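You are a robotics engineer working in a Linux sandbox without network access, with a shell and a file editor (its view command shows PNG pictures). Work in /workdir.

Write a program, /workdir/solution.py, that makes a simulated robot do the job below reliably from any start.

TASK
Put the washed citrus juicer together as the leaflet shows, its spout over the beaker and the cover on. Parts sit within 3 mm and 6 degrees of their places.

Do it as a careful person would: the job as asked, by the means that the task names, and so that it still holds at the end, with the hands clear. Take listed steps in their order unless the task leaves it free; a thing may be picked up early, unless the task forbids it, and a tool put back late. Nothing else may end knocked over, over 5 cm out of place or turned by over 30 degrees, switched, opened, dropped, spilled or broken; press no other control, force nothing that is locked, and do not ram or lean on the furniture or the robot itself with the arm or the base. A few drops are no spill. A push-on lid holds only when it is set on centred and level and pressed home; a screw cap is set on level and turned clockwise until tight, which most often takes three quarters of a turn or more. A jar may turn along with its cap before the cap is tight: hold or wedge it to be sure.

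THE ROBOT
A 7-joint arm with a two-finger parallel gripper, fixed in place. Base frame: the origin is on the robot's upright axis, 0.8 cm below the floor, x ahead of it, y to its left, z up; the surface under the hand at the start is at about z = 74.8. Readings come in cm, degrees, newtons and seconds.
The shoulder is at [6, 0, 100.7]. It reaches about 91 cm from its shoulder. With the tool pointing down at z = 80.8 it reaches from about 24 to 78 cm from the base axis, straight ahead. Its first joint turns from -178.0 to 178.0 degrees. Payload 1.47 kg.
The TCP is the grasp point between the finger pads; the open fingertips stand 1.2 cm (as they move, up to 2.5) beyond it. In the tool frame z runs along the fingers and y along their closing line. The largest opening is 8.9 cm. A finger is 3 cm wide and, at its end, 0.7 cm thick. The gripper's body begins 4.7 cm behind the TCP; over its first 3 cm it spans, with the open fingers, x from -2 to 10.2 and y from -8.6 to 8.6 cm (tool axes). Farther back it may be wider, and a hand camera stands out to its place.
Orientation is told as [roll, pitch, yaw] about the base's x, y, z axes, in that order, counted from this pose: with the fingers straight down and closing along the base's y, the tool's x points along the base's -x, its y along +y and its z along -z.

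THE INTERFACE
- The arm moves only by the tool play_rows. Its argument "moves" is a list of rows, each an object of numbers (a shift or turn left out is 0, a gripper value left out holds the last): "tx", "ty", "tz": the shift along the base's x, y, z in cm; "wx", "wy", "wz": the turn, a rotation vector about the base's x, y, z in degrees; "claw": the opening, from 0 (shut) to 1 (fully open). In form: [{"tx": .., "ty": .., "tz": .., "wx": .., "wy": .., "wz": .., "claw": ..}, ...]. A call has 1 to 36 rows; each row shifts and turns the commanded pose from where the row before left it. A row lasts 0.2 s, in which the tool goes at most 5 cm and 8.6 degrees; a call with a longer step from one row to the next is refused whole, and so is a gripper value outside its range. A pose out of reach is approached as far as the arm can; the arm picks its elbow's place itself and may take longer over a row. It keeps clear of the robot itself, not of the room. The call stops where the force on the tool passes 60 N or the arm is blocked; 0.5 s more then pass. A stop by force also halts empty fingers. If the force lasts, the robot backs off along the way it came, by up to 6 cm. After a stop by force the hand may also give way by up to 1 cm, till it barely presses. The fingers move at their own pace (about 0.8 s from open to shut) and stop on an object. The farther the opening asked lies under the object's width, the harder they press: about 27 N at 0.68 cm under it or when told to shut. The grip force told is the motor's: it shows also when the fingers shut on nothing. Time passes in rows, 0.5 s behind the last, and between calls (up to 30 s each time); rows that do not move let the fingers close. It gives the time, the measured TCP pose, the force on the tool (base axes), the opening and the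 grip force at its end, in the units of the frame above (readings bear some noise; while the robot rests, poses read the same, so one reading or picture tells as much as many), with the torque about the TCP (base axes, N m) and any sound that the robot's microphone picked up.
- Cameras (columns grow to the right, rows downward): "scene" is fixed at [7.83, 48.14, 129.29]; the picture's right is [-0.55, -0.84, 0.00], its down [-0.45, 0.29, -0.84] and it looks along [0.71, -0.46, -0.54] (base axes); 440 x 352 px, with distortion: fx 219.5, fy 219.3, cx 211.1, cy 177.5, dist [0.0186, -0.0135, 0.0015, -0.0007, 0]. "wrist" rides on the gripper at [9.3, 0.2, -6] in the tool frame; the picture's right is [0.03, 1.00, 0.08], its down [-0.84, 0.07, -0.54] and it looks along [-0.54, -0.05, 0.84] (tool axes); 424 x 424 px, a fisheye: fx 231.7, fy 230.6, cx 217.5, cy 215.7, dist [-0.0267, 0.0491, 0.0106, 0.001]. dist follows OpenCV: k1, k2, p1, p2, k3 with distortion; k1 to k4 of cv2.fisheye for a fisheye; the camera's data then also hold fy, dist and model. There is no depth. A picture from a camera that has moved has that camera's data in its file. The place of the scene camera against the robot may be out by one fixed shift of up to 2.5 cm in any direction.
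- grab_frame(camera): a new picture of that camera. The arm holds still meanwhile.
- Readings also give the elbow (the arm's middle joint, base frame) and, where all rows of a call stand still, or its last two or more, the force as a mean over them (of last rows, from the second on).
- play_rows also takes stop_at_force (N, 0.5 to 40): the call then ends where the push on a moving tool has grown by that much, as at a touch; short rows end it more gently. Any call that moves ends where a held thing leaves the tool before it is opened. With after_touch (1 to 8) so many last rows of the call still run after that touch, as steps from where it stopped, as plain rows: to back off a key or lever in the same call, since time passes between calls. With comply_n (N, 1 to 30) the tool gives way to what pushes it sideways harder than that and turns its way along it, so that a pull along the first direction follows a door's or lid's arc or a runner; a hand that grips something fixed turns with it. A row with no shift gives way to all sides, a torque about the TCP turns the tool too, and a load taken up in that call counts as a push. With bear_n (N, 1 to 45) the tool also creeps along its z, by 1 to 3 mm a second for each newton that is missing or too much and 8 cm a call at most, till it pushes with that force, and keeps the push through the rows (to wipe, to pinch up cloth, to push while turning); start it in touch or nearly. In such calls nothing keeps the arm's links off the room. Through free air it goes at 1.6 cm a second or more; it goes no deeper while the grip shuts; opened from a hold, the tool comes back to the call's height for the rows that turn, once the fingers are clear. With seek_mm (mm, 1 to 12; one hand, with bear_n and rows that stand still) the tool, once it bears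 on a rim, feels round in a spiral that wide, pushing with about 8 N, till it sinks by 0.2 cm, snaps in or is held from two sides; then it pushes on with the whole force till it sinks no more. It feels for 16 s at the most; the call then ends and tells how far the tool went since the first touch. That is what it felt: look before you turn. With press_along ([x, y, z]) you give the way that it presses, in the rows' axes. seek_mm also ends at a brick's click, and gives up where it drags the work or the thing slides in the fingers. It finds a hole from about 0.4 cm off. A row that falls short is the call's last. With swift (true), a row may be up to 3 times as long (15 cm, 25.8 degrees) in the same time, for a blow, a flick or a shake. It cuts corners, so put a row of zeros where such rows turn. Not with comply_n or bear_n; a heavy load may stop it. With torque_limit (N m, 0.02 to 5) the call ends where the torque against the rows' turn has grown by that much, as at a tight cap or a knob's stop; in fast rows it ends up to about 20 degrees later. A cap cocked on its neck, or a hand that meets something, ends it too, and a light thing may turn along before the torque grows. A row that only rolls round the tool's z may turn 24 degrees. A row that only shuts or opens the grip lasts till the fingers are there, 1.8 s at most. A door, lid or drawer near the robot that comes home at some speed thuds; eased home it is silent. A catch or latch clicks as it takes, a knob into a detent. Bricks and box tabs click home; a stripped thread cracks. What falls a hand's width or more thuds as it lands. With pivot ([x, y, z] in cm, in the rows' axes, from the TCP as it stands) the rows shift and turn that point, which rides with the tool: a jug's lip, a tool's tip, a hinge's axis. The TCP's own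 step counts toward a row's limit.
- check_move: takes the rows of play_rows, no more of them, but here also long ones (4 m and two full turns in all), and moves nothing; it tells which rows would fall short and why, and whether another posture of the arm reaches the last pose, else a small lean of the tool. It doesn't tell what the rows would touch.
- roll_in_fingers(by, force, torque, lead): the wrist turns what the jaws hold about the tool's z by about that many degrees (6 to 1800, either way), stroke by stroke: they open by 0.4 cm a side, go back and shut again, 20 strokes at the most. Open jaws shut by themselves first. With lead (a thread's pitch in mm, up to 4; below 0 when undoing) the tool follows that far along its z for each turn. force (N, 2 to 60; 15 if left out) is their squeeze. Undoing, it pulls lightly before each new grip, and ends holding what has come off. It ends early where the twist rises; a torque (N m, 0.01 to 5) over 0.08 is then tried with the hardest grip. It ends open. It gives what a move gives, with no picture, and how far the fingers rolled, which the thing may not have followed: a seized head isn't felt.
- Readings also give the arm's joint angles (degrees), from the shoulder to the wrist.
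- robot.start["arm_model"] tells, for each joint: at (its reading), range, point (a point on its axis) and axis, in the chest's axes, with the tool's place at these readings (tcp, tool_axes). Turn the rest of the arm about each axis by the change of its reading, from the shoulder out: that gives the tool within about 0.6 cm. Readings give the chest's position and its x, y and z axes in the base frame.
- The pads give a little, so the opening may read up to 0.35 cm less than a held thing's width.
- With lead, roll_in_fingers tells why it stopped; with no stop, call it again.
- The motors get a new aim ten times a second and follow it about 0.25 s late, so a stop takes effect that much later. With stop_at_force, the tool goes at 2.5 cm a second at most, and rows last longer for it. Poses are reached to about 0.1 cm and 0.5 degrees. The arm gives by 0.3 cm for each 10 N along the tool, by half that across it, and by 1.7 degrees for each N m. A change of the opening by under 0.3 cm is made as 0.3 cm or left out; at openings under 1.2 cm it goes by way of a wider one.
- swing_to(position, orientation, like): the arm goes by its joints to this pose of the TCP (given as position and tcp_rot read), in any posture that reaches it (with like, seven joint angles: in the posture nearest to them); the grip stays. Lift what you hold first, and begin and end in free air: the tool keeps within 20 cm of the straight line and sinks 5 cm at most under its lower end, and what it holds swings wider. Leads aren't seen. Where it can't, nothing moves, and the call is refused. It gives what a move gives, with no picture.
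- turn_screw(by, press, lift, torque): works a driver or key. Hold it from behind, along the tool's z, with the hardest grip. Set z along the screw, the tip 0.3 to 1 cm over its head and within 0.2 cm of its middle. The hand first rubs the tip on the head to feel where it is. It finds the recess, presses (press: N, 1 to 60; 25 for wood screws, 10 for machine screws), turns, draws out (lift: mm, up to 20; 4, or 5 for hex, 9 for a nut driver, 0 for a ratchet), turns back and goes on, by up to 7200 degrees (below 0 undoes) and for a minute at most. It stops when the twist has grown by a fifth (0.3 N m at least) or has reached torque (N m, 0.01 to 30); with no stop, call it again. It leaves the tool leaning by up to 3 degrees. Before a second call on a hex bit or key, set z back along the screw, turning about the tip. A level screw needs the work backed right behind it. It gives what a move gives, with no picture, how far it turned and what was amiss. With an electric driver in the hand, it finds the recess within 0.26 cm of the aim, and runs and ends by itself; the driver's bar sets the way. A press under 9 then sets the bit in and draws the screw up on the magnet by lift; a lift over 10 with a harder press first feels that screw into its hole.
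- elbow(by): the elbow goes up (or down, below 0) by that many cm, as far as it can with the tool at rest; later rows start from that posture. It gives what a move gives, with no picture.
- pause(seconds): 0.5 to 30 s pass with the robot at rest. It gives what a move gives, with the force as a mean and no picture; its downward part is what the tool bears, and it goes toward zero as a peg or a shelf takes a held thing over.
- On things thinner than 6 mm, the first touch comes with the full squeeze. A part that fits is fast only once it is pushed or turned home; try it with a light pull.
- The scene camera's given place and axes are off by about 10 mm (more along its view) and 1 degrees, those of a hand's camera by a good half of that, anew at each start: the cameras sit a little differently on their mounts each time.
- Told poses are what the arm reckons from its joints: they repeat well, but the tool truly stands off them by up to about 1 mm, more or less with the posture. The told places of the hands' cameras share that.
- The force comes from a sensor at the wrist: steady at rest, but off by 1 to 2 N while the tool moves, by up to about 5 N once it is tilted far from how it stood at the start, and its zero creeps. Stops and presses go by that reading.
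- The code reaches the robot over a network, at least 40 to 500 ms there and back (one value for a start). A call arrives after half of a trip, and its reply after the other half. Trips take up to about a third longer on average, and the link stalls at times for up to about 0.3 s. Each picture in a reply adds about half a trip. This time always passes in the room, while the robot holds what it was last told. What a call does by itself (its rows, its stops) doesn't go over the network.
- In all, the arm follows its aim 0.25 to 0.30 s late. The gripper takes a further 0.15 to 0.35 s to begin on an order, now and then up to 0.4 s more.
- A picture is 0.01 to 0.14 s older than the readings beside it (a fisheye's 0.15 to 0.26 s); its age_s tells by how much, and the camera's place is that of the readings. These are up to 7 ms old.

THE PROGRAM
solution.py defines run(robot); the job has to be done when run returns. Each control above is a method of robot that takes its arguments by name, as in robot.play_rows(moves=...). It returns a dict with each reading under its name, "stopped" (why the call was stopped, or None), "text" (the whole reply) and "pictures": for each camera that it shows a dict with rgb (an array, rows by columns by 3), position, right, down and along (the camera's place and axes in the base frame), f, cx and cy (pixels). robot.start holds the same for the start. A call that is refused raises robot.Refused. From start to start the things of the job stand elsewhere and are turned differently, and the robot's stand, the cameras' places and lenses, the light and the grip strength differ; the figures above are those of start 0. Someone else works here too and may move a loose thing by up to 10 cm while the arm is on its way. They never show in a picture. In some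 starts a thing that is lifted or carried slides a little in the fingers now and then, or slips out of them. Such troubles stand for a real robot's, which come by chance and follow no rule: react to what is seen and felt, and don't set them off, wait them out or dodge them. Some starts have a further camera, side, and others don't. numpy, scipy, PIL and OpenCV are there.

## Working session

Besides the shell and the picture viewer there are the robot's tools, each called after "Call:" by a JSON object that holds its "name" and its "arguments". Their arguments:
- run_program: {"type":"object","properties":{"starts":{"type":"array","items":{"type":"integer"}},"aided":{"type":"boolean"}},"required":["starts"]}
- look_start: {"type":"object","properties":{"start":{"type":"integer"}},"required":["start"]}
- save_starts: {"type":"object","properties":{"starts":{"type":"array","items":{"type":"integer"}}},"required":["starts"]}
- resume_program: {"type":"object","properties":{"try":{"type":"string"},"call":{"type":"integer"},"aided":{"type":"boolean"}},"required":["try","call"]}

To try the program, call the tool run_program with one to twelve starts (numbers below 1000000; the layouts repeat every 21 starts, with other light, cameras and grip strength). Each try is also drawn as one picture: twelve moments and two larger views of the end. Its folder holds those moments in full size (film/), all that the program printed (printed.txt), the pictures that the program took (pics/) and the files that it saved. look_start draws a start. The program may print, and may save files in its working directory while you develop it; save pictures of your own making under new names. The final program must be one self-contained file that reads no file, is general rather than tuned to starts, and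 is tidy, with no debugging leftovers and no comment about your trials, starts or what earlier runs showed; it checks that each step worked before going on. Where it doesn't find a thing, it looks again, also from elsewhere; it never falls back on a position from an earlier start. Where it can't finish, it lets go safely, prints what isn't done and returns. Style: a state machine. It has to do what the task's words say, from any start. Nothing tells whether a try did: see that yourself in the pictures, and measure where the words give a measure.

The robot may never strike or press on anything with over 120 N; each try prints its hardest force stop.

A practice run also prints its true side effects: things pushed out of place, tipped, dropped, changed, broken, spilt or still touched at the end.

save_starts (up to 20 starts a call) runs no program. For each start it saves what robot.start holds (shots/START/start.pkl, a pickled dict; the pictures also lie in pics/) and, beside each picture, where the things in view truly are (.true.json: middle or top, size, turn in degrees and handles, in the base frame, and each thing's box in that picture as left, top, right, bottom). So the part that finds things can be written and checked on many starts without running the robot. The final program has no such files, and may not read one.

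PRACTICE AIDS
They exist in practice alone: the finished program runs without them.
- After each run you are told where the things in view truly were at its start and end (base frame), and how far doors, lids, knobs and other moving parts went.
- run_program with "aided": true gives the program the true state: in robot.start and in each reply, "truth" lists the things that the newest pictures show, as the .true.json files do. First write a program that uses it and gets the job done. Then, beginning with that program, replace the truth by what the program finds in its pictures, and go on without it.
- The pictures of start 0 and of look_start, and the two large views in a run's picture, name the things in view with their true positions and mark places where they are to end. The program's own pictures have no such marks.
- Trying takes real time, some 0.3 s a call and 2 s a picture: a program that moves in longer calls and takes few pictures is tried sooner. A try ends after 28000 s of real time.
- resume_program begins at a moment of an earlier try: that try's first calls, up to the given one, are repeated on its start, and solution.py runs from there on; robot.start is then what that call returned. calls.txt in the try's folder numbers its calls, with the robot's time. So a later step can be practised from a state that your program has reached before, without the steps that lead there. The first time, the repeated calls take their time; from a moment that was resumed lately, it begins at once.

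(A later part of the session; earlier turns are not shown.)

View /workdir/v/a.png

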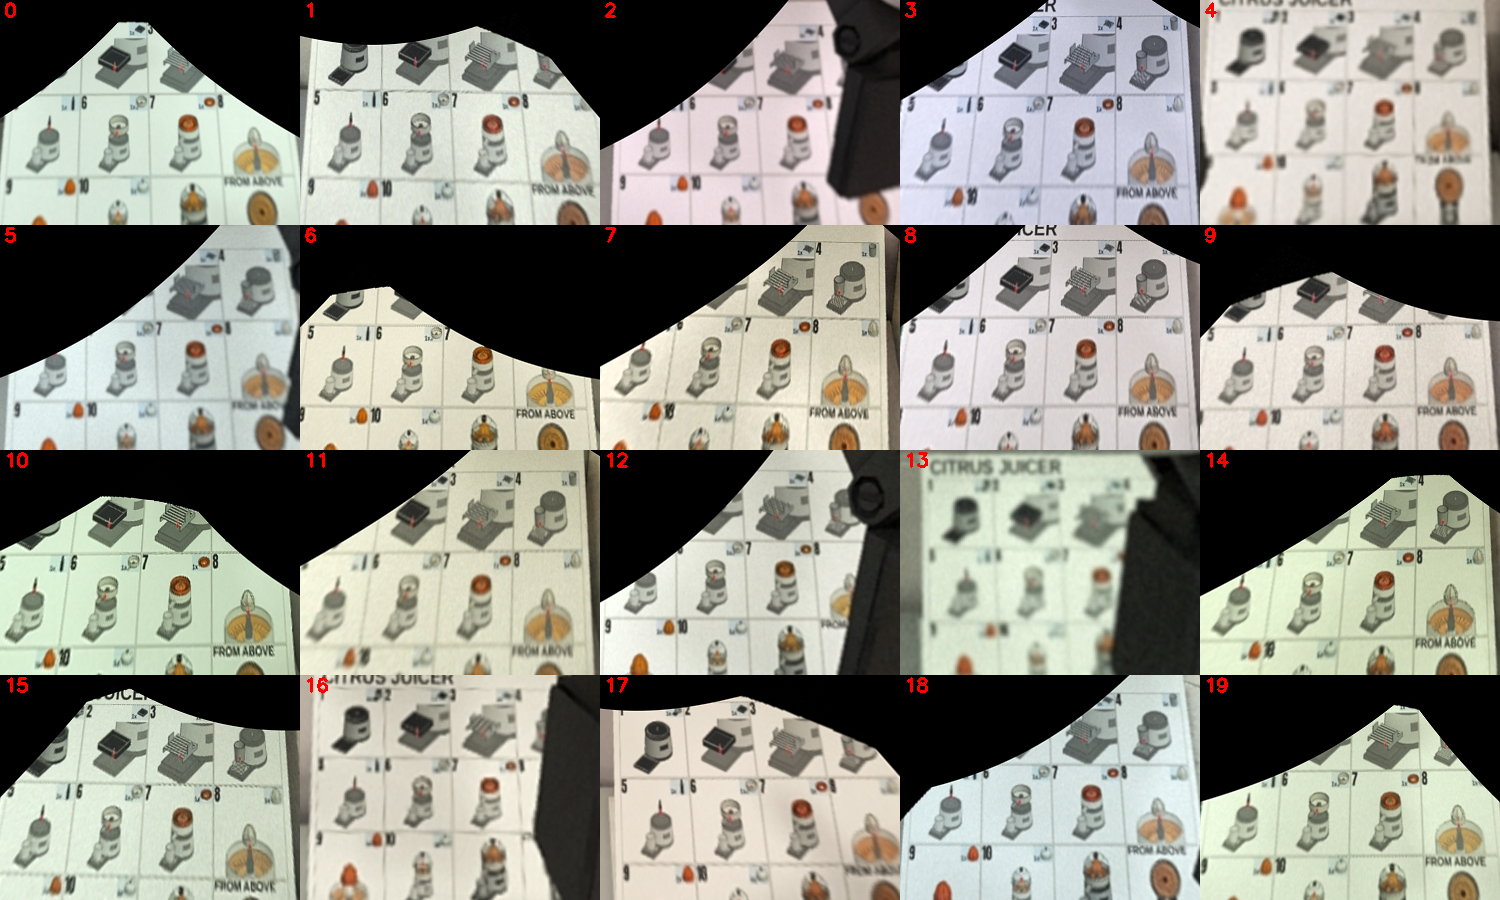

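```bash
cd /workdir && wc -l src/*.py && cat tools/mk.sh && cat src/a_geometry.py src/b_shapes.py
```

```text
  103 src/a_geometry.py
  305 src/b_shapes.py
  382 src/c_vision.py
  146 src/d_arm.py
  371 src/e_bench.py
  665 src/f_job.py
 1972 total
cd /workdir; cat src/[a-z]_*.py tools/dev.py > solution.py; python -m py_compile solution.py
"""Puts the citrus juicer together in the order of its leaflet.

The hand camera is calibrated on the motor and the fingers, and every part is found by fitting
the outline of its shape to the pictures.  A state machine (class Job) then takes each part
through: look, grasp, carry, seat by touch, let go, check.

Lengths are in cm, angles in degrees, forces in N; poses are 4 x 4 matrices in the base frame.
"""
from dataclasses import dataclass, replace
from functools import cached_property, lru_cache
from itertools import product
from operator import itemgetter

import cv2
import numpy as np
from numpy.linalg import inv, norm
from scipy.ndimage import gaussian_filter1d, maximum_filter
from scipy.spatial import ConvexHull
from scipy.spatial.transform import Rotation

# ---------------------------------------------------------------------------------------------
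# Geometry
# ---------------------------------------------------------------------------------------------

X, Y, Z = np.eye(3)
first = itemgetter(0)


def shift(x=0.0, y=0.0, z=0.0):
    pose = np.eye(4)
    pose[:3, 3] = x, y, z
    return pose


def turn(rotation_vector):
    pose = np.eye(4)
    pose[:3, :3] = Rotation.from_rotvec(rotation_vector, degrees=True).as_matrix()
    return pose


def motion(six):
    """The pose made of a shift (first three numbers) and a rotation vector (last three)."""
    return shift(*six[:3]) @ turn(six[3:6])


def rotation_vector(pose):
    return Rotation.from_matrix(pose[:3, :3]).as_rotvec(degrees=True)


def origin(pose):
    return pose[:3, 3].copy()


def transform(pose, points):
    return np.asarray(points) @ pose[:3, :3].T + pose[:3, 3]


def about(point, change):
    """A change of pose along the base's axes, made about a point."""
    return shift(*point) @ change @ shift(*-np.asarray(point))


def halfway(start, end):
    change = inv(start) @ end
    return start @ motion(np.r_[origin(change), rotation_vector(change)] / 2)


def wrap(angle, period=360.0):
    return (angle + period / 2) % period - period / 2


def bearing(vector):
    return np.degrees(np.arctan2(vector[1], vector[0]))


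def direction(angle):
    return np.array([np.cos(np.radians(angle)), np.sin(np.radians(angle)), 0.0])


def unit(vectors):
    return vectors / (norm(vectors, axis=-1, keepdims=True) + 1e-12)


def yaw(pose):
    """The heading of a pose's x axis, read from its y axis so that it holds at any pitch."""
    return wrap(bearing(pose[:3, 1]) - 90)


def lean(pose):
    return np.degrees(np.arccos(np.clip(pose[2, 2], -1, 1)))


def tool_axes(heading, tilt=0.0):
    """Fingers down, the camera's side toward `heading` and raised by `tilt`."""
    return turn(Z * (heading + 180)) @ turn(Y * (tilt + 180))


def span(reach, step):
    """Evenly spaced values from -reach to reach, with zero among them."""
    count = int(round(reach / step))
    return np.arange(-count, count + 1) * step


# ---------------------------------------------------------------------------------------------
# Shapes, at nominal size: origin in the middle of the foot, z up, tongue and spout toward -y
# ---------------------------------------------------------------------------------------------

DARK, LIGHT, EITHER = "dark", "light", "darker or lighter"
ORANGE, HOLE = "orange", "a hole in orange"
STRIPED = "striped"


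def lathe(*profile, sides=48):
    """The corners of a body turned from (radius, height) pairs; one of them lies toward y."""
    angle = np.pi / 2 + np.arange(sides) * 2 * np.pi / sides
    return np.vstack([np.c_[r * np.cos(angle), r * np.sin(angle), np.full(sides, z)]
                      for r, z in profile])


def box(xs, ys, zs):
    return np.array(list(product(xs, ys, zs)), float)


def rounded(half_x, half_y, radius, z):
    """The corners of a level rectangle with rounded corners."""
    arcs = transform(turn(Z * 15), lathe((radius / np.cos(np.radians(15)), z), sides=12))
    return arcs + np.sign(arcs) * [half_x - radius, half_y - radius, 0]


def rim_of(flat):
    """The indices of the points that bound a flat set, once round and back to the first."""
    rim = ConvexHull(flat).vertices
    return np.r_[rim, rim[0]]


@dataclass(eq=False)
class Line:
    """An edge of a thing."""
    corners: np.ndarray
    tone: str = ""          # how it stands out from what lies around it
    sight: float = np.inf   # from how far it can be made out

    def chain(self, flat, ahead):
        """The corners that the outline runs through, given their places in a view."""
        return np.arange(len(flat))

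    def silhouette(self, eye, spacing=0.013):
        """Points on the outline, `spacing` radians apart, and the outward normals there."""
        rays = self.corners - eye
        ahead = unit(rays.mean(axis=0))
        if (unit(rays) @ ahead).min() < 0.2 or norm(rays[0]) > self.sight:
            return np.empty((0, 3)), np.empty((0, 3))
        right = unit(np.cross(ahead, [0.3, 0.5, 0.81]))
        flat = np.c_[rays @ right, rays @ np.cross(ahead, right)] / (rays @ ahead)[:, None]
        chain = self.chain(flat, ahead)
        length = norm(np.diff(flat[chain], axis=0), axis=1)
        run = np.r_[0, np.cumsum(length)]
        at = np.arange(spacing / 2, run[-1], spacing)
        side = np.searchsorted(run, at) - 1
        along = np.diff(self.corners[chain], axis=0)[side]
        points = self.corners[chain[side]] + along * ((at - run[side]) / length[side])[:, None]
        return points, unit(np.cross(along, points - eye))


class Patch(Line):
    """A flat, convex mark that faces upward."""

    def chain(self, flat, ahead):
        return rim_of(flat) if ahead[2] < -0.2 else np.arange(1)


@dataclass(eq=False)
class Solid(Line):
    """A convex piece of a thing; with no tone it only hides.  A hollow one is open on top."""
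    hollow: bool = False

    def chain(self, flat, ahead):
        return rim_of(flat)

    @cached_property
    def faces(self):
        return np.unique(ConvexHull(self.corners).equations.round(4), axis=0)

    def distance(self, points):
        return (points @ self.faces[:, :3].T + self.faces[:, 3]).max(axis=1)

    def meets(self, eye, points, margin=0.0):
        """Which of the rays from the eye through the points hit it, and which points it hides."""
        rate = (points - eye) @ self.faces[:, :3].T + 1e-9
        at = (margin - self.faces[:, :3] @ eye - self.faces[:, 3]) / rate
        entries, leave = np.where(rate < 0, at, 0), np.where(rate > 0, at, np.inf).min(axis=1)
        hit = entries.max(axis=1) < leave
        hidden = hit & (entries.max(axis=1) < 0.99)
        if self.hollow:
            hidden &= (self.faces[entries.argmax(axis=1), 2] < 0.99) | (leave < 0.99)
        return hit, hidden


@dataclass
class Shape:
    pieces: list
    period: int = 0         # the turn after which it looks the same; 0 for a round thing
    rings: tuple = ()       # for the wide search: a tone, then (height, inner, outer radius)s
    proof: float = 0.58     # the support from which it counts as found in a search
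    check: float = 0.45     # the support from which it counts as being where it is expected
    rests: tuple = ()       # the leans at which it can lie on its side

    @cached_property
    def solids(self):
        return [piece for piece in self.pieces if isinstance(piece, Solid)]

    @cached_property
    def corners(self):
        return np.vstack([solid.corners for solid in self.solids])

    @cached_property
    def height(self):
        return self.corners[:, 2].max()

    @cached_property
    def radius(self):
        return norm(self.corners[:, :2], axis=1).max()

    @cached_property
    def girth(self):
        """Half its width, without tongue or spout."""
        return self.corners[:, 0].max()


def reamer(profile, ribs, tone):
    """A dome with this profile along its ribs, on a round skirt."""
    dome = transform(turn(Z * 90), lathe(*profile, sides=ribs))
    return ([Solid(lathe((profile[0][0], 0), profile[0], sides=32), tone), Solid(dome, tone)]
            + [Line(dome[rib::ribs], EITHER, sight=26) for rib in range(ribs)])


SHAFT_FLATS = 0.95          # the width of the shaft's hexagonal tip
SHAFT_PLAY = 24             # how far the shaft turns on the motor's stub, from stop to stop

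SHAPES = {
    "motor": Shape(
        [Solid(lathe((6.69, 0), (6.85, 1.16)), DARK),
         Solid(lathe((6.65, 1.16), (5.9, 8.84))),
         Solid(lathe((6.25, 8.84), (6.25, 9.81)), DARK),
         Solid(lathe((5.3, 9.81), (5.3, 10.35)), hollow=True),
         Solid(lathe((0.45, 9.81), (0.45, 11.2), sides=6)),
         Solid(box((-4.29, 4.29), (-15.36, -7.08), (0, 1.18)), DARK, hollow=True),
         Solid(box((-4.29, 4.29), (-7.08, -5), (0, 0.61)), DARK)],
        360, (DARK, (8.8, 5.0, 7.2), (9.8, 5.0, 7.2)), 0.6, 0.42),
    "drip pan": Shape(
        [Solid(np.vstack([rounded(3.75, 3.75, 0.3, 0), rounded(3.85, 3.85, 0.51, 1.6)]),
               DARK, hollow=True),
         Patch(box((-3.39, 3.39), (-3.39, 3.39), (0.44,)), LIGHT)],
        90, (DARK, (0, 3.3, 5.8), (1, 4, 5.2), (1.5, 3.3, 5.8)), 0.68, 0.4),
    "drip grid": Shape(
        [Solid(box((-3.49, 3.49), (-3.3, 3.3), (0, 0.95))),
         Patch(box((-3.47, 3.47), (-3.27, 3.27), (1.0,)), EITHER)]
        + [Solid(box((3.22 * s, 3.49 * s), (-1.1, 1.1), (0.95, 2.63))) for s in (-1, 1)]
        + [Patch(box((-3.2, 3.2), (y - 0.15, y + 0.15), (1.0,)), DARK)
           for y in np.linspace(-2.43, 2.43, 6)],
        180, (STRIPED, (1, 2.6, 5.6), (1, 1.3, 6.9)), 0.78, 0.8),
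    "juice beaker": Shape(
        [Solid(lathe((2.3, 0), (2.56, 5.77)), EITHER, hollow=True),
         Patch(lathe((2.55, 5.8)), EITHER),
         Patch(lathe((2.51, 5.8)), DARK, sight=16),
         Patch(lathe((2.2, 0.2)), EITHER)],
        0, (EITHER, (5.8, 2.55, 3.5)), 0.55, 0.48, (87.4,)),
    "drive shaft": Shape(
        [Solid(lathe((0.83, 0), (0.83, 4.71), sides=24), DARK),
         Solid(lathe((0.5, 4.71), (0.5, 6.54), (0.43, 6.7), sides=12), DARK)],
        0, (DARK, *[(z, 0.3, 1.5) for z in (0.3, 1.7, 3.1, 4.5)], (6.5, 0, 1.2)), 0.6, 0.42, (90,)),
    "juice bowl": Shape(
        [Solid(lathe((6.12, 1.28), (6.12, 4.89)), LIGHT, hollow=True),
         Solid(lathe((4.85, 0), (4.85, 1.28), sides=24)),
         Solid(np.vstack([box((-0.8, 0.8), (-6,), (1.0, 1.95)),
                          box((-0.8, 0.8), (-9.8,), (0.13, 0.9))])),
         Patch(lathe((5.85, 1.47)), EITHER),
         Patch(lathe((0.97, 2.53), sides=24), DARK)]
        + [Patch(np.vstack([box((0.58 * s, 0.88 * s), (-5.9,), (2.05,)),
                            box((0.58 * s, 0.88 * s), (-10.0,), (0.92,))]), LIGHT) for s in (-1, 1)],
        360, (LIGHT, (1.2, 5.6, 6.8), (4.9, 5.6, 6.8)), 0.46, 0.38),
    "pulp strainer": Shape(
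        [Solid(lathe((5.69, 0), (5.69, 1.81)), ORANGE, hollow=True),
         Patch(lathe((1.33, 0.24), sides=24), HOLE)],
        0, (ORANGE, (0, 5.0, 6.5), (1.8, 5.0, 6.5)), 0.6, 0.5),
    "small reamer": Shape(
        reamer([(1.81, 1.12), (1.42, 2.03), (0.87, 2.87), (0.1, 3.34)], 6, LIGHT),
        60, (LIGHT, (0, 1.2, 2.4), (1.0, 1.2, 2.4), (2.9, 0, 1.4)), 0.53, rests=(122,)),
    "large reamer": Shape(
        reamer([(2.74, 1.1), (2.58, 2.15), (1.98, 3.37), (1.05, 4.39), (0.15, 4.82)], 8, ORANGE),
        45, (ORANGE, (0, 2.1, 3.4), (1.0, 2.1, 3.4), (3.4, 1.0, 2.4)), rests=(116, 130)),
    "dust cover": Shape(
        [Solid(lathe((1.12, 6.27), (1.21, 7.8), sides=24), DARK),
         Solid(lathe((6.12, 0.94), (5.96, 3.25), (3.47, 6.25)), EITHER),
         Solid(lathe((6.07, 0), (6.65, 0.9)), EITHER),
         Patch(lathe((3.47, 6.26)), LIGHT, sight=26)],
        0, (DARK, (6.5, 0.6, 1.8), (7.9, 0.6, 1.8)), 0.46, 0.32),
}

TRAY_FLOOR, TRAY_RIM = 0.37, 1.45       # heights above the table
FULL_OPENING = 8.9


def tray_shape(half_x, half_y):
    return Shape([Solid(np.vstack([rounded(half_x - 0.5, half_y - 0.5, 1.7, 0),
                                   rounded(half_x - 0.2, half_y - 0.2, 2, TRAY_RIM)]), DARK)])


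def rim_shape(half_x, half_y, width=0.8):
    """The four walls of a tray."""
    heights, walls = (0, TRAY_RIM), []
    for s in (-1, 1):
        walls += [Solid(box((s * half_x, s * (half_x - width)), (-half_y, half_y), heights)),
                  Solid(box((-half_x, half_x), (s * half_y, s * (half_y - width)), heights))]
    return Shape(walls)


def fingertip(opening):
    """How far the fingertips stand beyond the TCP; they swing on links of 5.5 cm."""
    return np.sqrt(5.5 ** 2 - (opening / 2 - 0.9) ** 2) - 3.0


@lru_cache(maxsize=None)
def hand_shape(opening):
    """The fingers, their links and the gripper's body, in the tool frame."""
    inner, tip = opening / 2, fingertip(opening)
    solids = [Solid(box((-2.1, 2.1), (-5.6, 5.6), (-14, -4.2)))]
    for s in (-1, 1):
        pad, back = s * inner, s * (inner + 0.81)
        solids += [Solid(np.vstack([box((-1.43, 1.43), (pad,), (tip - 3.72, tip - 0.11)),
                                    box((-1.50, 1.50), (pad + s * 0.23, back),
                                        (tip - 3.72, tip - 0.10))]), DARK),
                   Solid(box((-1.6, 1.6), (pad + s * 0.4, pad + s * 0.95), (tip - 5, tip - 1.5))),
                   Solid(np.vstack([box((-1.6, 1.6), (pad, pad + s * 1.7), (tip - 3.8,)),
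                                    box((-1.6, 1.6), (pad - s * 0.5, pad + s * 4.5), (tip - 6.2,)),
                                    box((-1.6, 1.6), (s * 1.5, pad + s * 4.5), (-7,))]))]
    return Shape(solids)


@lru_cache(maxsize=None)
def hand_points(opening):
    """Points on the lower and outer side of the hand, with its camera and wrist."""
    inner, tip = opening / 2, fingertip(opening)
    edge = ([(0, 0), (0.75, 0)] + [(1.5, up) for up in np.linspace(0.7, 3.7, 6)]
            + [(1.9, 4.4), (2.3, 4.75), (2.7, 5.1), (3.4, 5.6), (4.2, 6.2), (4.2, 7.5)])
    fingers = [(x, s * (inner + out), tip - up)
               for x in span(1.6, 0.8) for s in (-1, 1) for out, up in edge]
    return np.vstack([fingers, box(span(2, 1), span(5, 1), (-4.7,)),
                      lathe((3.5, -8), (4.6, -8), *[(5.6, -z) for z in range(8, 16)], sides=24),
                      box(9.5 + span(2, 1), span(3, 1), (-4.7,)), box((12.5,), span(3, 1), (-8,)),
                      lathe((5.6, -17), (5.6, -20), (6, -23), (6, -26), sides=12)])


@dataclass(eq=False)
class Thing:
    shape: Shape
    pose: np.ndarray
    scale: float = 1.0

    @property
    def frame(self):
        """From the shape's nominal measures to the base frame."""
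        return self.pose @ np.diag([self.scale] * 3 + [1.0])

    @property
    def corners(self):
        return transform(self.frame, self.shape.corners)

    @property
    def foot(self):
        return self.corners[:, 2].min()

    @property
    def top(self):
        return self.corners[:, 2].max()

    @property
    def middle(self):
        return transform(self.frame, Z * self.shape.height / 2)

    @property
    def size(self):
        """The radius of a ball about the middle that holds the thing."""
        return self.scale * np.hypot(self.shape.radius, self.shape.height / 2)

    @property
    def fallen(self):
        return lean(self.pose) > 45

    def at(self, pose):
        return Thing(self.shape, pose, self.scale)

    def joined(self, things):
        """This thing and those as one."""
        pieces = [replace(piece, corners=self.locate(transform(thing.frame, piece.corners)))
                  for thing in things for piece in thing.shape.pieces]
        return Thing(replace(self.shape, pieces=self.shape.pieces + pieces), self.pose, self.scale)

    def locate(self, points):
        """From the base frame to the shape's nominal measures."""
        return transform(inv(self.frame), points)

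    def distance(self, points):
        """How far the nearest of the points is from the thing, up to 3 cm."""
        near = self.locate(points[norm(points - self.middle, axis=1) < self.size + 3])
        return min(solid.distance(near).min(initial=3.0) for solid in self.shape.solids)
```

```bash
cd /workdir && cat src/c_vision.py
```

```text
# ---------------------------------------------------------------------------------------------
# Vision
# ---------------------------------------------------------------------------------------------

def sample(image, pixels, outside=0.0):
    """The image's values at a two-dimensional array of pixel positions."""
    return cv2.remap(image, pixels.astype(np.float32), None, cv2.INTER_LINEAR,
                     borderMode=cv2.BORDER_CONSTANT, borderValue=outside)


class View:
    """A picture with its camera; `hand` is the gripper that the camera rides on, if any."""

    def __init__(self, picture, hand=None, mount=np.zeros(6)):
        self.rgb, self.hand = np.asarray(picture["rgb"], np.float32), hand
        self.focus = np.array([picture["f"], picture.get("fy", picture["f"])])
        self.centre = np.array([picture["cx"], picture["cy"]])
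        self.fisheye = picture.get("model") == "fisheye"
        self.distortion = np.r_[picture.get("dist", ()), np.zeros(5)][:5]
        left, _, right = np.linalg.svd(np.c_[picture["right"], picture["down"], picture["along"]])
        self.told = shift(*picture["position"])
        self.told[:3, :3] = left @ right
        self.set_mount(mount)

    def set_mount(self, mount):
        """Corrects the told place of a hand camera by a motion in the tool frame."""
        self.pose = self.told
        if self.hand:
            self.pose = self.hand.pose @ motion(mount) @ inv(self.hand.pose) @ self.told
        self.eye = origin(self.pose)

    def project(self, points):
        x, y, z = np.moveaxis((points - self.eye) @ self.pose[:3, :3], -1, 0)
        k, radius = self.distortion, np.hypot(x, y) + 1e-9
        if self.fisheye:
            angle = np.arctan2(radius, z)
            spread = angle * np.polyval([k[3], k[2], k[1], k[0], 1], np.minimum(angle, 1.4) ** 2)
        else:
            slope = radius / np.maximum(z, 0.1 * radius)
            spread = slope * np.polyval([k[4], k[1], k[0], 1], np.minimum(slope, 1.4) ** 2)
        return np.stack([x, y], -1) * (spread / radius)[..., None] * self.focus + self.centre

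    @cached_property
    def usable(self):
        """1 where the picture shows the room or the hand, 0 at its border and black corners."""
        rows, columns = np.indices(self.rgb.shape[:2])
        off_axis = norm((np.stack([columns, rows], -1) - self.centre) / self.focus, axis=-1)
        return np.pad((off_axis < (1.06 if self.fisheye else 2))[4:-4, 4:-4], 4).astype(np.float32)

    def beside(self, image, things=()):
        """The image, blank (NaN) where it is not usable or shows the hand or these things."""
        mask = self.usable.copy()
        for thing in [*things, self.hand] if self.hand else things:
            for solid in thing.shape.solids:
                rim = transform(thing.frame, solid.silhouette(thing.locate(self.eye))[0])
                if len(rim):
                    cv2.fillPoly(mask, [self.project(rim).astype(np.int32)], 0)
        return np.where(cv2.erode(mask, np.ones((7, 7))) > 0, image, np.float32("nan"))

    @cached_property
    def light(self):
        return self.rgb.mean(axis=2) + 20

    @cached_property
    def orange(self):
        return self.rgb[..., 0] - self.rgb[..., 2]

    def channel(self, tone):
        """An image in which things of that tone are higher than what surrounds them."""
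        image = self.orange if tone in (ORANGE, HOLE) else self.light
        return -image if tone in (DARK, HOLE) else image

    def relative(self, tone, blur):
        """As `channel`, but blurred and free of the exposure."""
        light = cv2.GaussianBlur(self.light, (0, 0), blur)
        if tone in (ORANGE, HOLE):
            return 0.5 * cv2.GaussianBlur(self.channel(tone), (0, 0), blur) / light
        return -np.log(light) if tone == DARK else np.log(light)

    def feature(self, tone):
        """As `relative`, with images of edges and of stripes for the tones that have no sign."""
        if tone not in (EITHER, STRIPED):
            return self.relative(tone, 0.8)
        edges = np.hypot(*np.gradient(self.relative(LIGHT, 0.7)))
        if tone == EITHER:
            return 0.4 * np.log(cv2.GaussianBlur(edges, (0, 0), 1) + 0.01)
        stripes = cv2.morphologyEx(edges, cv2.MORPH_CLOSE, np.ones((3, 3)))
        return 0.2 * cv2.GaussianBlur(np.log(stripes + 0.03), (0, 0), 3)


@dataclass
class Outline:
    """The visible edges of a thing in one view; points and normals in the shape's frame."""
    points: np.ndarray
    normals: np.ndarray
    tones: np.ndarray
    share: float            # how much of the whole outline this is


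def outline(thing, view, others=(), aloft=False):
    """Leaves out what is hidden, and edges between pieces of the same tone.

    A light thing is sure to be lighter than its surroundings only on the tray, not `aloft`.
    """
    frame = thing.frame
    eye = thing.locate(view.eye)
    pieces = [piece for piece in thing.shape.pieces if piece.tone]
    rims = [piece.silhouette(eye) for piece in pieces]
    points, normals = (np.vstack(column) for column in zip(*rims))
    counts = [len(rim[0]) for rim in rims]
    owners, tones = np.repeat(pieces, counts), np.repeat([piece.tone for piece in pieces], counts)
    outer = np.repeat([isinstance(piece, Solid) for piece in pieces], counts)
    beside = points + normals * 0.011 * norm(points - eye, axis=1, keepdims=True)
    keep, unsure = np.ones(len(points), bool), outer & (tones == LIGHT) & aloft
    for solid in thing.shape.solids:
        merged = outer & (tones == solid.tone) & solid.meets(eye, beside)[0]
        keep &= ~(solid.meets(eye, points, -0.03)[1] | merged) | (owners == solid)
    whole = max(keep.sum(), 1)
    if keep.any():
        keep &= sample(view.usable, view.project(transform(frame, points))[None])[0] > 0.99
    sight = unit(thing.middle - view.eye)
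    in_line = [other for other in others
               if norm(np.cross(other.middle - view.eye, sight)) < other.size + 2 * thing.size]
    for other in in_line + ([view.hand] if view.hand and thing.shape is not view.hand.shape else []):
        into = inv(other.frame) @ frame
        for solid in other.shape.solids:
            hit, hidden = solid.meets(transform(into, eye), transform(into, points), 0.12)
            alike = hit & outer & (tones == solid.tone)
            unsure |= alike
            keep &= ~(hidden | alike & (other is view.hand))
    tones = np.where(unsure, EITHER, tones)
    return Outline(points[keep], normals[keep], tones[keep], keep.sum() / whole)


class Edges:
    """The edges of a view that lie within `window` pixels of an outline."""

    def __init__(self, thing, view, line, window):
        self.view, self.points = view, line.points
        pixels = view.project(transform(thing.frame, line.points))
        self.normals = unit(view.project(transform(thing.frame, line.points + 0.02 * line.normals))
                            - pixels)
        steps = span(window + 1, 0.25)
        across = pixels[:, None] + self.normals[:, None] * steps[:, None]
        along = (self.normals[:, ::-1] * [1, -1])[:, None]

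        def falling(image, rows):
            strips = [sample(image, (across + k * along)[rows]) for k in span(1.5, 0.75)]
            return -4 * gaussian_filter1d(np.mean(strips, 0), 2.4, axis=1, order=1, mode="nearest")

        slope = np.zeros(across.shape[:2])
        for tone in set(line.tones):
            rows = line.tones == tone
            slope[rows] = falling(view.channel(tone), rows)
            if tone == EITHER:
                slope[rows] = np.hypot(slope[rows], 0.6 * falling(view.orange, rows))
        best = (slope * np.exp(-0.5 * (steps / window) ** 2))[:, 3:-3].argmax(axis=1) + 3
        before, peak, after = (slope[np.arange(len(best)), best + k] for k in (-1, 0, 1))
        bend = np.minimum(before - 2 * peak + after, -1e-6)
        self.offsets = steps[best] + np.clip((before - after) / (8 * bend), -1, 1)
        self.pixels = pixels + self.normals * self.offsets[:, None]
        self.contrast = peak / sample(view.light, self.pixels[None], 255)[0]
        self.strength = np.clip((self.contrast - 0.012) / 0.035, 0, 1)
        self.nearness = np.exp(-(self.offsets / 1.5) ** 4)
        self.leverage = np.clip(abs(np.cross(line.points, line.normals)[:, 2]) - 0.45, 0, 1)

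    def misfit(self, frame):
        return ((self.view.project(transform(frame, self.points)) - self.pixels) * self.normals).sum(1)


def find_edges(thing, views, window, others=(), aloft=False):
    lines = [(view, outline(thing, view, others, aloft)) for view in views]
    return [Edges(thing, view, line, window) for view, line in lines if len(line.points) > 5]


def support(thing, views, others=(), aloft=False):
    """How well the pictures bear out that the thing is there, from 0 to 1."""
    found = find_edges(thing, views, 3, others, aloft)
    agreeing = sum(edges.strength @ edges.nearness for edges in found)
    return agreeing / (sum(len(edges.points) for edges in found) + 10)


def turn_evidence(thing, views, others=(), aloft=False):
    """Edges met less edges missed, among those that move when it turns about its upright."""
    return sum((np.tanh(edges.contrast / 0.1) * edges.nearness - 0.2) @ edges.leverage
               for edges in find_edges(thing, views, 2, others, aloft))


def best_turn(thing, views, others=(), aloft=False):
    """The thing, turned about its upright so that its spout or ribs match best."""
    trials = [thing.at(thing.pose @ turn(Z * angle)) for angle in range(thing.shape.period)]
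    return max(trials, key=lambda trial: turn_evidence(trial, views, others, aloft), default=thing)


def refine(values, spread, measure, windows):
    """Robust Gauss-Newton steps on values expected within `spread` of zero; 0 holds one fixed.

    measure(values, window) gives the edges' strengths and a function for their misfit.
    """
    free = np.flatnonzero(spread)
    prior = np.diag(1 / np.asarray(spread, float)[free] ** 2)
    for window in windows:
        strength, misfit = measure(values, window)
        if len(strength) < 10 or not len(free):
            break
        error = misfit(values)
        slopes = np.array([misfit(values + 1e-3 * np.eye(len(values))[i]) - error for i in free]) / 1e-3
        weighted = slopes * strength / (1 + (error / (0.3 * window)) ** 2)
        values[free] -= np.linalg.solve(weighted @ slopes.T + prior,
                                        weighted @ error + prior @ values[free])
    return values


def fit(thing, views, spread, others=(), aloft=False, axes=None, windows=(5, 3, 2, 2)):
    """Moves the thing onto its edges, by about `spread` (shifts, turns) along and about `axes`."""
    axes = shift(*origin(thing.pose)) if axes is None else axes
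    if spread[5] and sum(edges.leverage.sum() for edges in find_edges(thing, views, 2, others)) < 12:
        spread = [*spread[:5], 0]

    def moved(values):
        return thing.at(axes @ motion(values) @ inv(axes) @ thing.pose)

    def measure(values, window):
        found = find_edges(moved(values), views, window, others, aloft)
        return (np.concatenate([[]] + [edges.strength for edges in found]),
                lambda trial: np.concatenate([edges.misfit(moved(trial).frame) for edges in found]))

    return moved(refine(np.zeros(6), spread, measure, windows))


def fit_fallen(thing, views, others):
    """As `fit`, for a thing that lies on its side, perhaps propped on a tray's rim."""
    axes = shift(*thing.middle) @ turn(Z * bearing(thing.pose[:3, 2])) @ turn(Y * 90)
    return fit(thing, views, [0.2 * (len(views) > 1), 1, 1, 10, 3 * (len(views) > 1), 0], others, axes=axes)


def calibrate(motor, views, mount, windows):
    """Fits the motor's pose and size and the camera's mount, with the fingers as a gauge."""
    def changed(values):
        for view in views:
            view.set_mount(values[:6])
        return Thing(motor.shape, motor.pose @ motion(values[6:12]), motor.scale + values[12])

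    def measure(values, window):
        found = find_edges(changed(values), views, window)
        fingers = [edges for view in views for edges in find_edges(view.hand, [view], window)]

        def misfit(trial):
            frame = changed(trial).frame
            return np.concatenate([edges.misfit(frame) for edges in found]
                                  + [edges.misfit(edges.view.hand.pose) for edges in fingers])
        return np.concatenate([[]] + [edges.strength for edges in found + fingers]), misfit

    spread = [0.6] * 6 + [2, 2, 2, 0, 0, 10, 0.05]
    values = refine(np.r_[mount, np.zeros(7)], spread, measure, windows)
    return changed(values), values[:6]


def scan(thing, views, poses, shifts, step, others=(), aloft=False):
    """The best match among the given poses, each tried with all the shifts (`step` apart)."""
    images, best, best_score = {}, thing, -np.inf
    for pose in poses:
        trial, total, count = thing.at(pose), np.zeros(len(shifts)), 10
        for view in views:
            line = outline(trial, view, others, aloft)
            thin = slice(None, None, 1 + len(line.points) // 120)
            points, tones = transform(trial.frame, line.points[thin]), line.tones[thin]
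            gap = max(1.0, 0.6 * step * view.focus[0] / norm(thing.middle - view.eye))
            out = gap * unit(view.project(points + 0.02 * line.normals[thin] @ pose[:3, :3].T)
                             - view.project(points))
            for tone in set(tones):
                if (view, tone) not in images:
                    images[view, tone] = view.relative(tone, 0.6 * gap)
                rows, image = tones == tone, images[view, tone]
                pixels = view.project(points[rows] + shifts[:, None])
                drop = np.nan_to_num(sample(image, pixels - out[rows], np.nan)
                                     - sample(image, pixels + out[rows], np.nan))
                total += np.tanh((abs(drop) - 0.04 if tone == EITHER else drop) / 0.25).sum(axis=1)
            count += len(points)
        if total.max() / count > best_score:
            best, best_score = thing.at(shift(*shifts[total.argmax()]) @ pose), total.max() / count
    return best


def ring_peaks(thing, views, reach, cell, allowed, others=(), aloft=False):
    """The likeliest places of an upright thing within `reach` of where it is thought to be."""
    tone, *slices = thing.shape.rings
    slices = np.array(slices) * thing.scale
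    border = int(slices[:, 2].max() / cell) + 2
    steps = span(reach + border * cell, cell)
    plane = origin(thing.pose) + steps[:, None, None] * X + steps[:, None] * Y

    def shifted(array, offset=(0, 0)):
        i, j = border + np.round(np.asarray(offset[:2]) / cell).astype(int)
        return array[i:i + len(steps) - 2 * border, j:j + len(steps) - 2 * border]

    places = shifted(plane)
    total, weight = np.zeros(places.shape[:2]), np.full(places.shape[:2], 8.0)
    for view in views:
        image = view.beside(view.feature(EITHER if aloft and tone == LIGHT else tone), others)
        maps = [sample(image, view.project(plane + Z * z), np.nan) for z in slices[:, 0]]
        height = view.eye[2] - thing.foot
        for way in map(direction, np.arange(0, 360, 22.5)):
            ahead = ((places - view.eye) @ way).astype(np.float32)
            shadows = [(ahead + np.float32((inner + outer) / 2)) * np.float32(height / (height - z))
                       for z, inner, outer in slices]
            longest = np.max(shadows, axis=0)
            for (_, inner, outer), level, shadow in zip(slices, maps, shadows):
                drop = shifted(level, way * inner) - shifted(level, way * outer)
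                on_outline = (shadow > longest - 0.4) & np.isfinite(drop)
                total += np.where(on_outline, np.tanh(drop / 0.35), 0)
                weight += on_outline
    score = np.where(allowed(places), total / weight, 0)
    peaks = (score == maximum_filter(score, int(3 / cell))) & (score > 0.08)
    return places[peaks][np.argsort(-score[peaks])]


def home_in(thing, views, reach, step, others=(), turns=(0,), rise=0.1, aloft=False):
    """Scans about a thing's rough place, at these turns about the upright, and fits it."""
    poses = [about(origin(thing.pose), turn(Z * angle)) @ thing.pose for angle in turns]
    shifts = box(span(reach, step), span(reach, step), span(rise, 1.0))
    thing = scan(thing, views, poses, shifts, step, others, aloft)
    return fit(thing, views, [1, 1, rise, 0, 0, 10 if len(turns) > 1 else 0], others, aloft)


def home_in_askew(thing, views, others, turns):
    """As `home_in`, for a thing that may be tilted."""
    thing = home_in(thing, views, 3.6, 0.3, others, turns, rise=0.5, aloft=True)
    tilts = [Z * 0] + [tilt * direction(angle) for tilt in (9, 18) for angle in range(0, 360, 45)]
    thing = scan(thing, views, [about(thing.middle, turn(tilt)) @ thing.pose for tilt in tilts],
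                 box(*[span(0.75, 0.25)] * 3), 0.25, others, aloft=True)
    return fit(thing, views, [1, 1, 1, 8, 8, 5], others, aloft=True, axes=shift(*thing.middle))


def search_tray(views, contents, table):
    """The rim of the tray that holds these things: the innermost dark rectangle round them."""
    middle = np.r_[np.mean([origin(thing.pose) for thing in contents], axis=0)[:2], table]
    depths, along = np.arange(4, 26, 0.2), span(9, 1)
    images = [view.beside(view.relative(DARK, 1), contents) for view in views]

    def side(angle):
        way = direction(angle)
        points = (middle + Z * TRAY_RIM / 2 + depths[:, None, None] * way
                  + along[:, None] * direction(angle + 90))
        level = np.hstack([sample(image, view.project(points), np.nan)
                           for view, image in zip(views, images)])
        drop = np.tanh((level[:-4] - level[4:]) / 0.12)
        score = np.nansum(drop, axis=1) / (np.isfinite(drop).sum(axis=1) + 4)
        score[depths[2:-2] < max((origin(thing.pose) - middle) @ way + 0.8 * thing.shape.girth
                                 for thing in contents)] = 0
        peaks = (score == maximum_filter(score, 9)) & (score >= 0.45 * score.max())
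        return score.max(), depths[2 + peaks.argmax()]

    scores, distances = np.transpose([side(angle) for angle in range(360)])
    angle = scores.reshape(4, 90).sum(axis=0).argmax()
    ahead, behind = distances[angle::90].reshape(2, 2)
    pose, half = shift(*middle) @ turn(Z * angle) @ shift(*(ahead - behind) / 2), (ahead + behind) / 2

    def changed(values):
        return Thing(tray_shape(*half + values[6:]), pose @ motion(values))

    def measure(values, window):
        found = find_edges(changed(values), views, window, contents)

        def misfit(trial):
            frame = pose @ motion(trial) @ np.diag([*(half + trial[6:]) / (half + values[6:]), 1, 1])
            return np.concatenate([edges.misfit(frame) for edges in found])
        return np.concatenate([[]] + [edges.strength for edges in found]), misfit

    values = refine(np.zeros(8), [1, 1, 0, 0, 0, 3, 1, 1], measure, (6, 4, 2))
    return Thing(rim_shape(*half + values[6:]), pose @ motion(values))


def rough_mount(views):
    """The shift of the camera on its mount that brings the fingers to where they are seen."""
    found = []
    for view in views:
        shifts = box(*[span(1.8, 0.2)] * 3) @ view.hand.pose[:3, :3].T
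        seen = scan(view.hand, [view], [view.hand.pose], shifts, 0.2)
        found.append(origin(inv(seen.pose) @ view.hand.pose))
    return np.r_[np.median(found, axis=0), 0, 0, 0]
```

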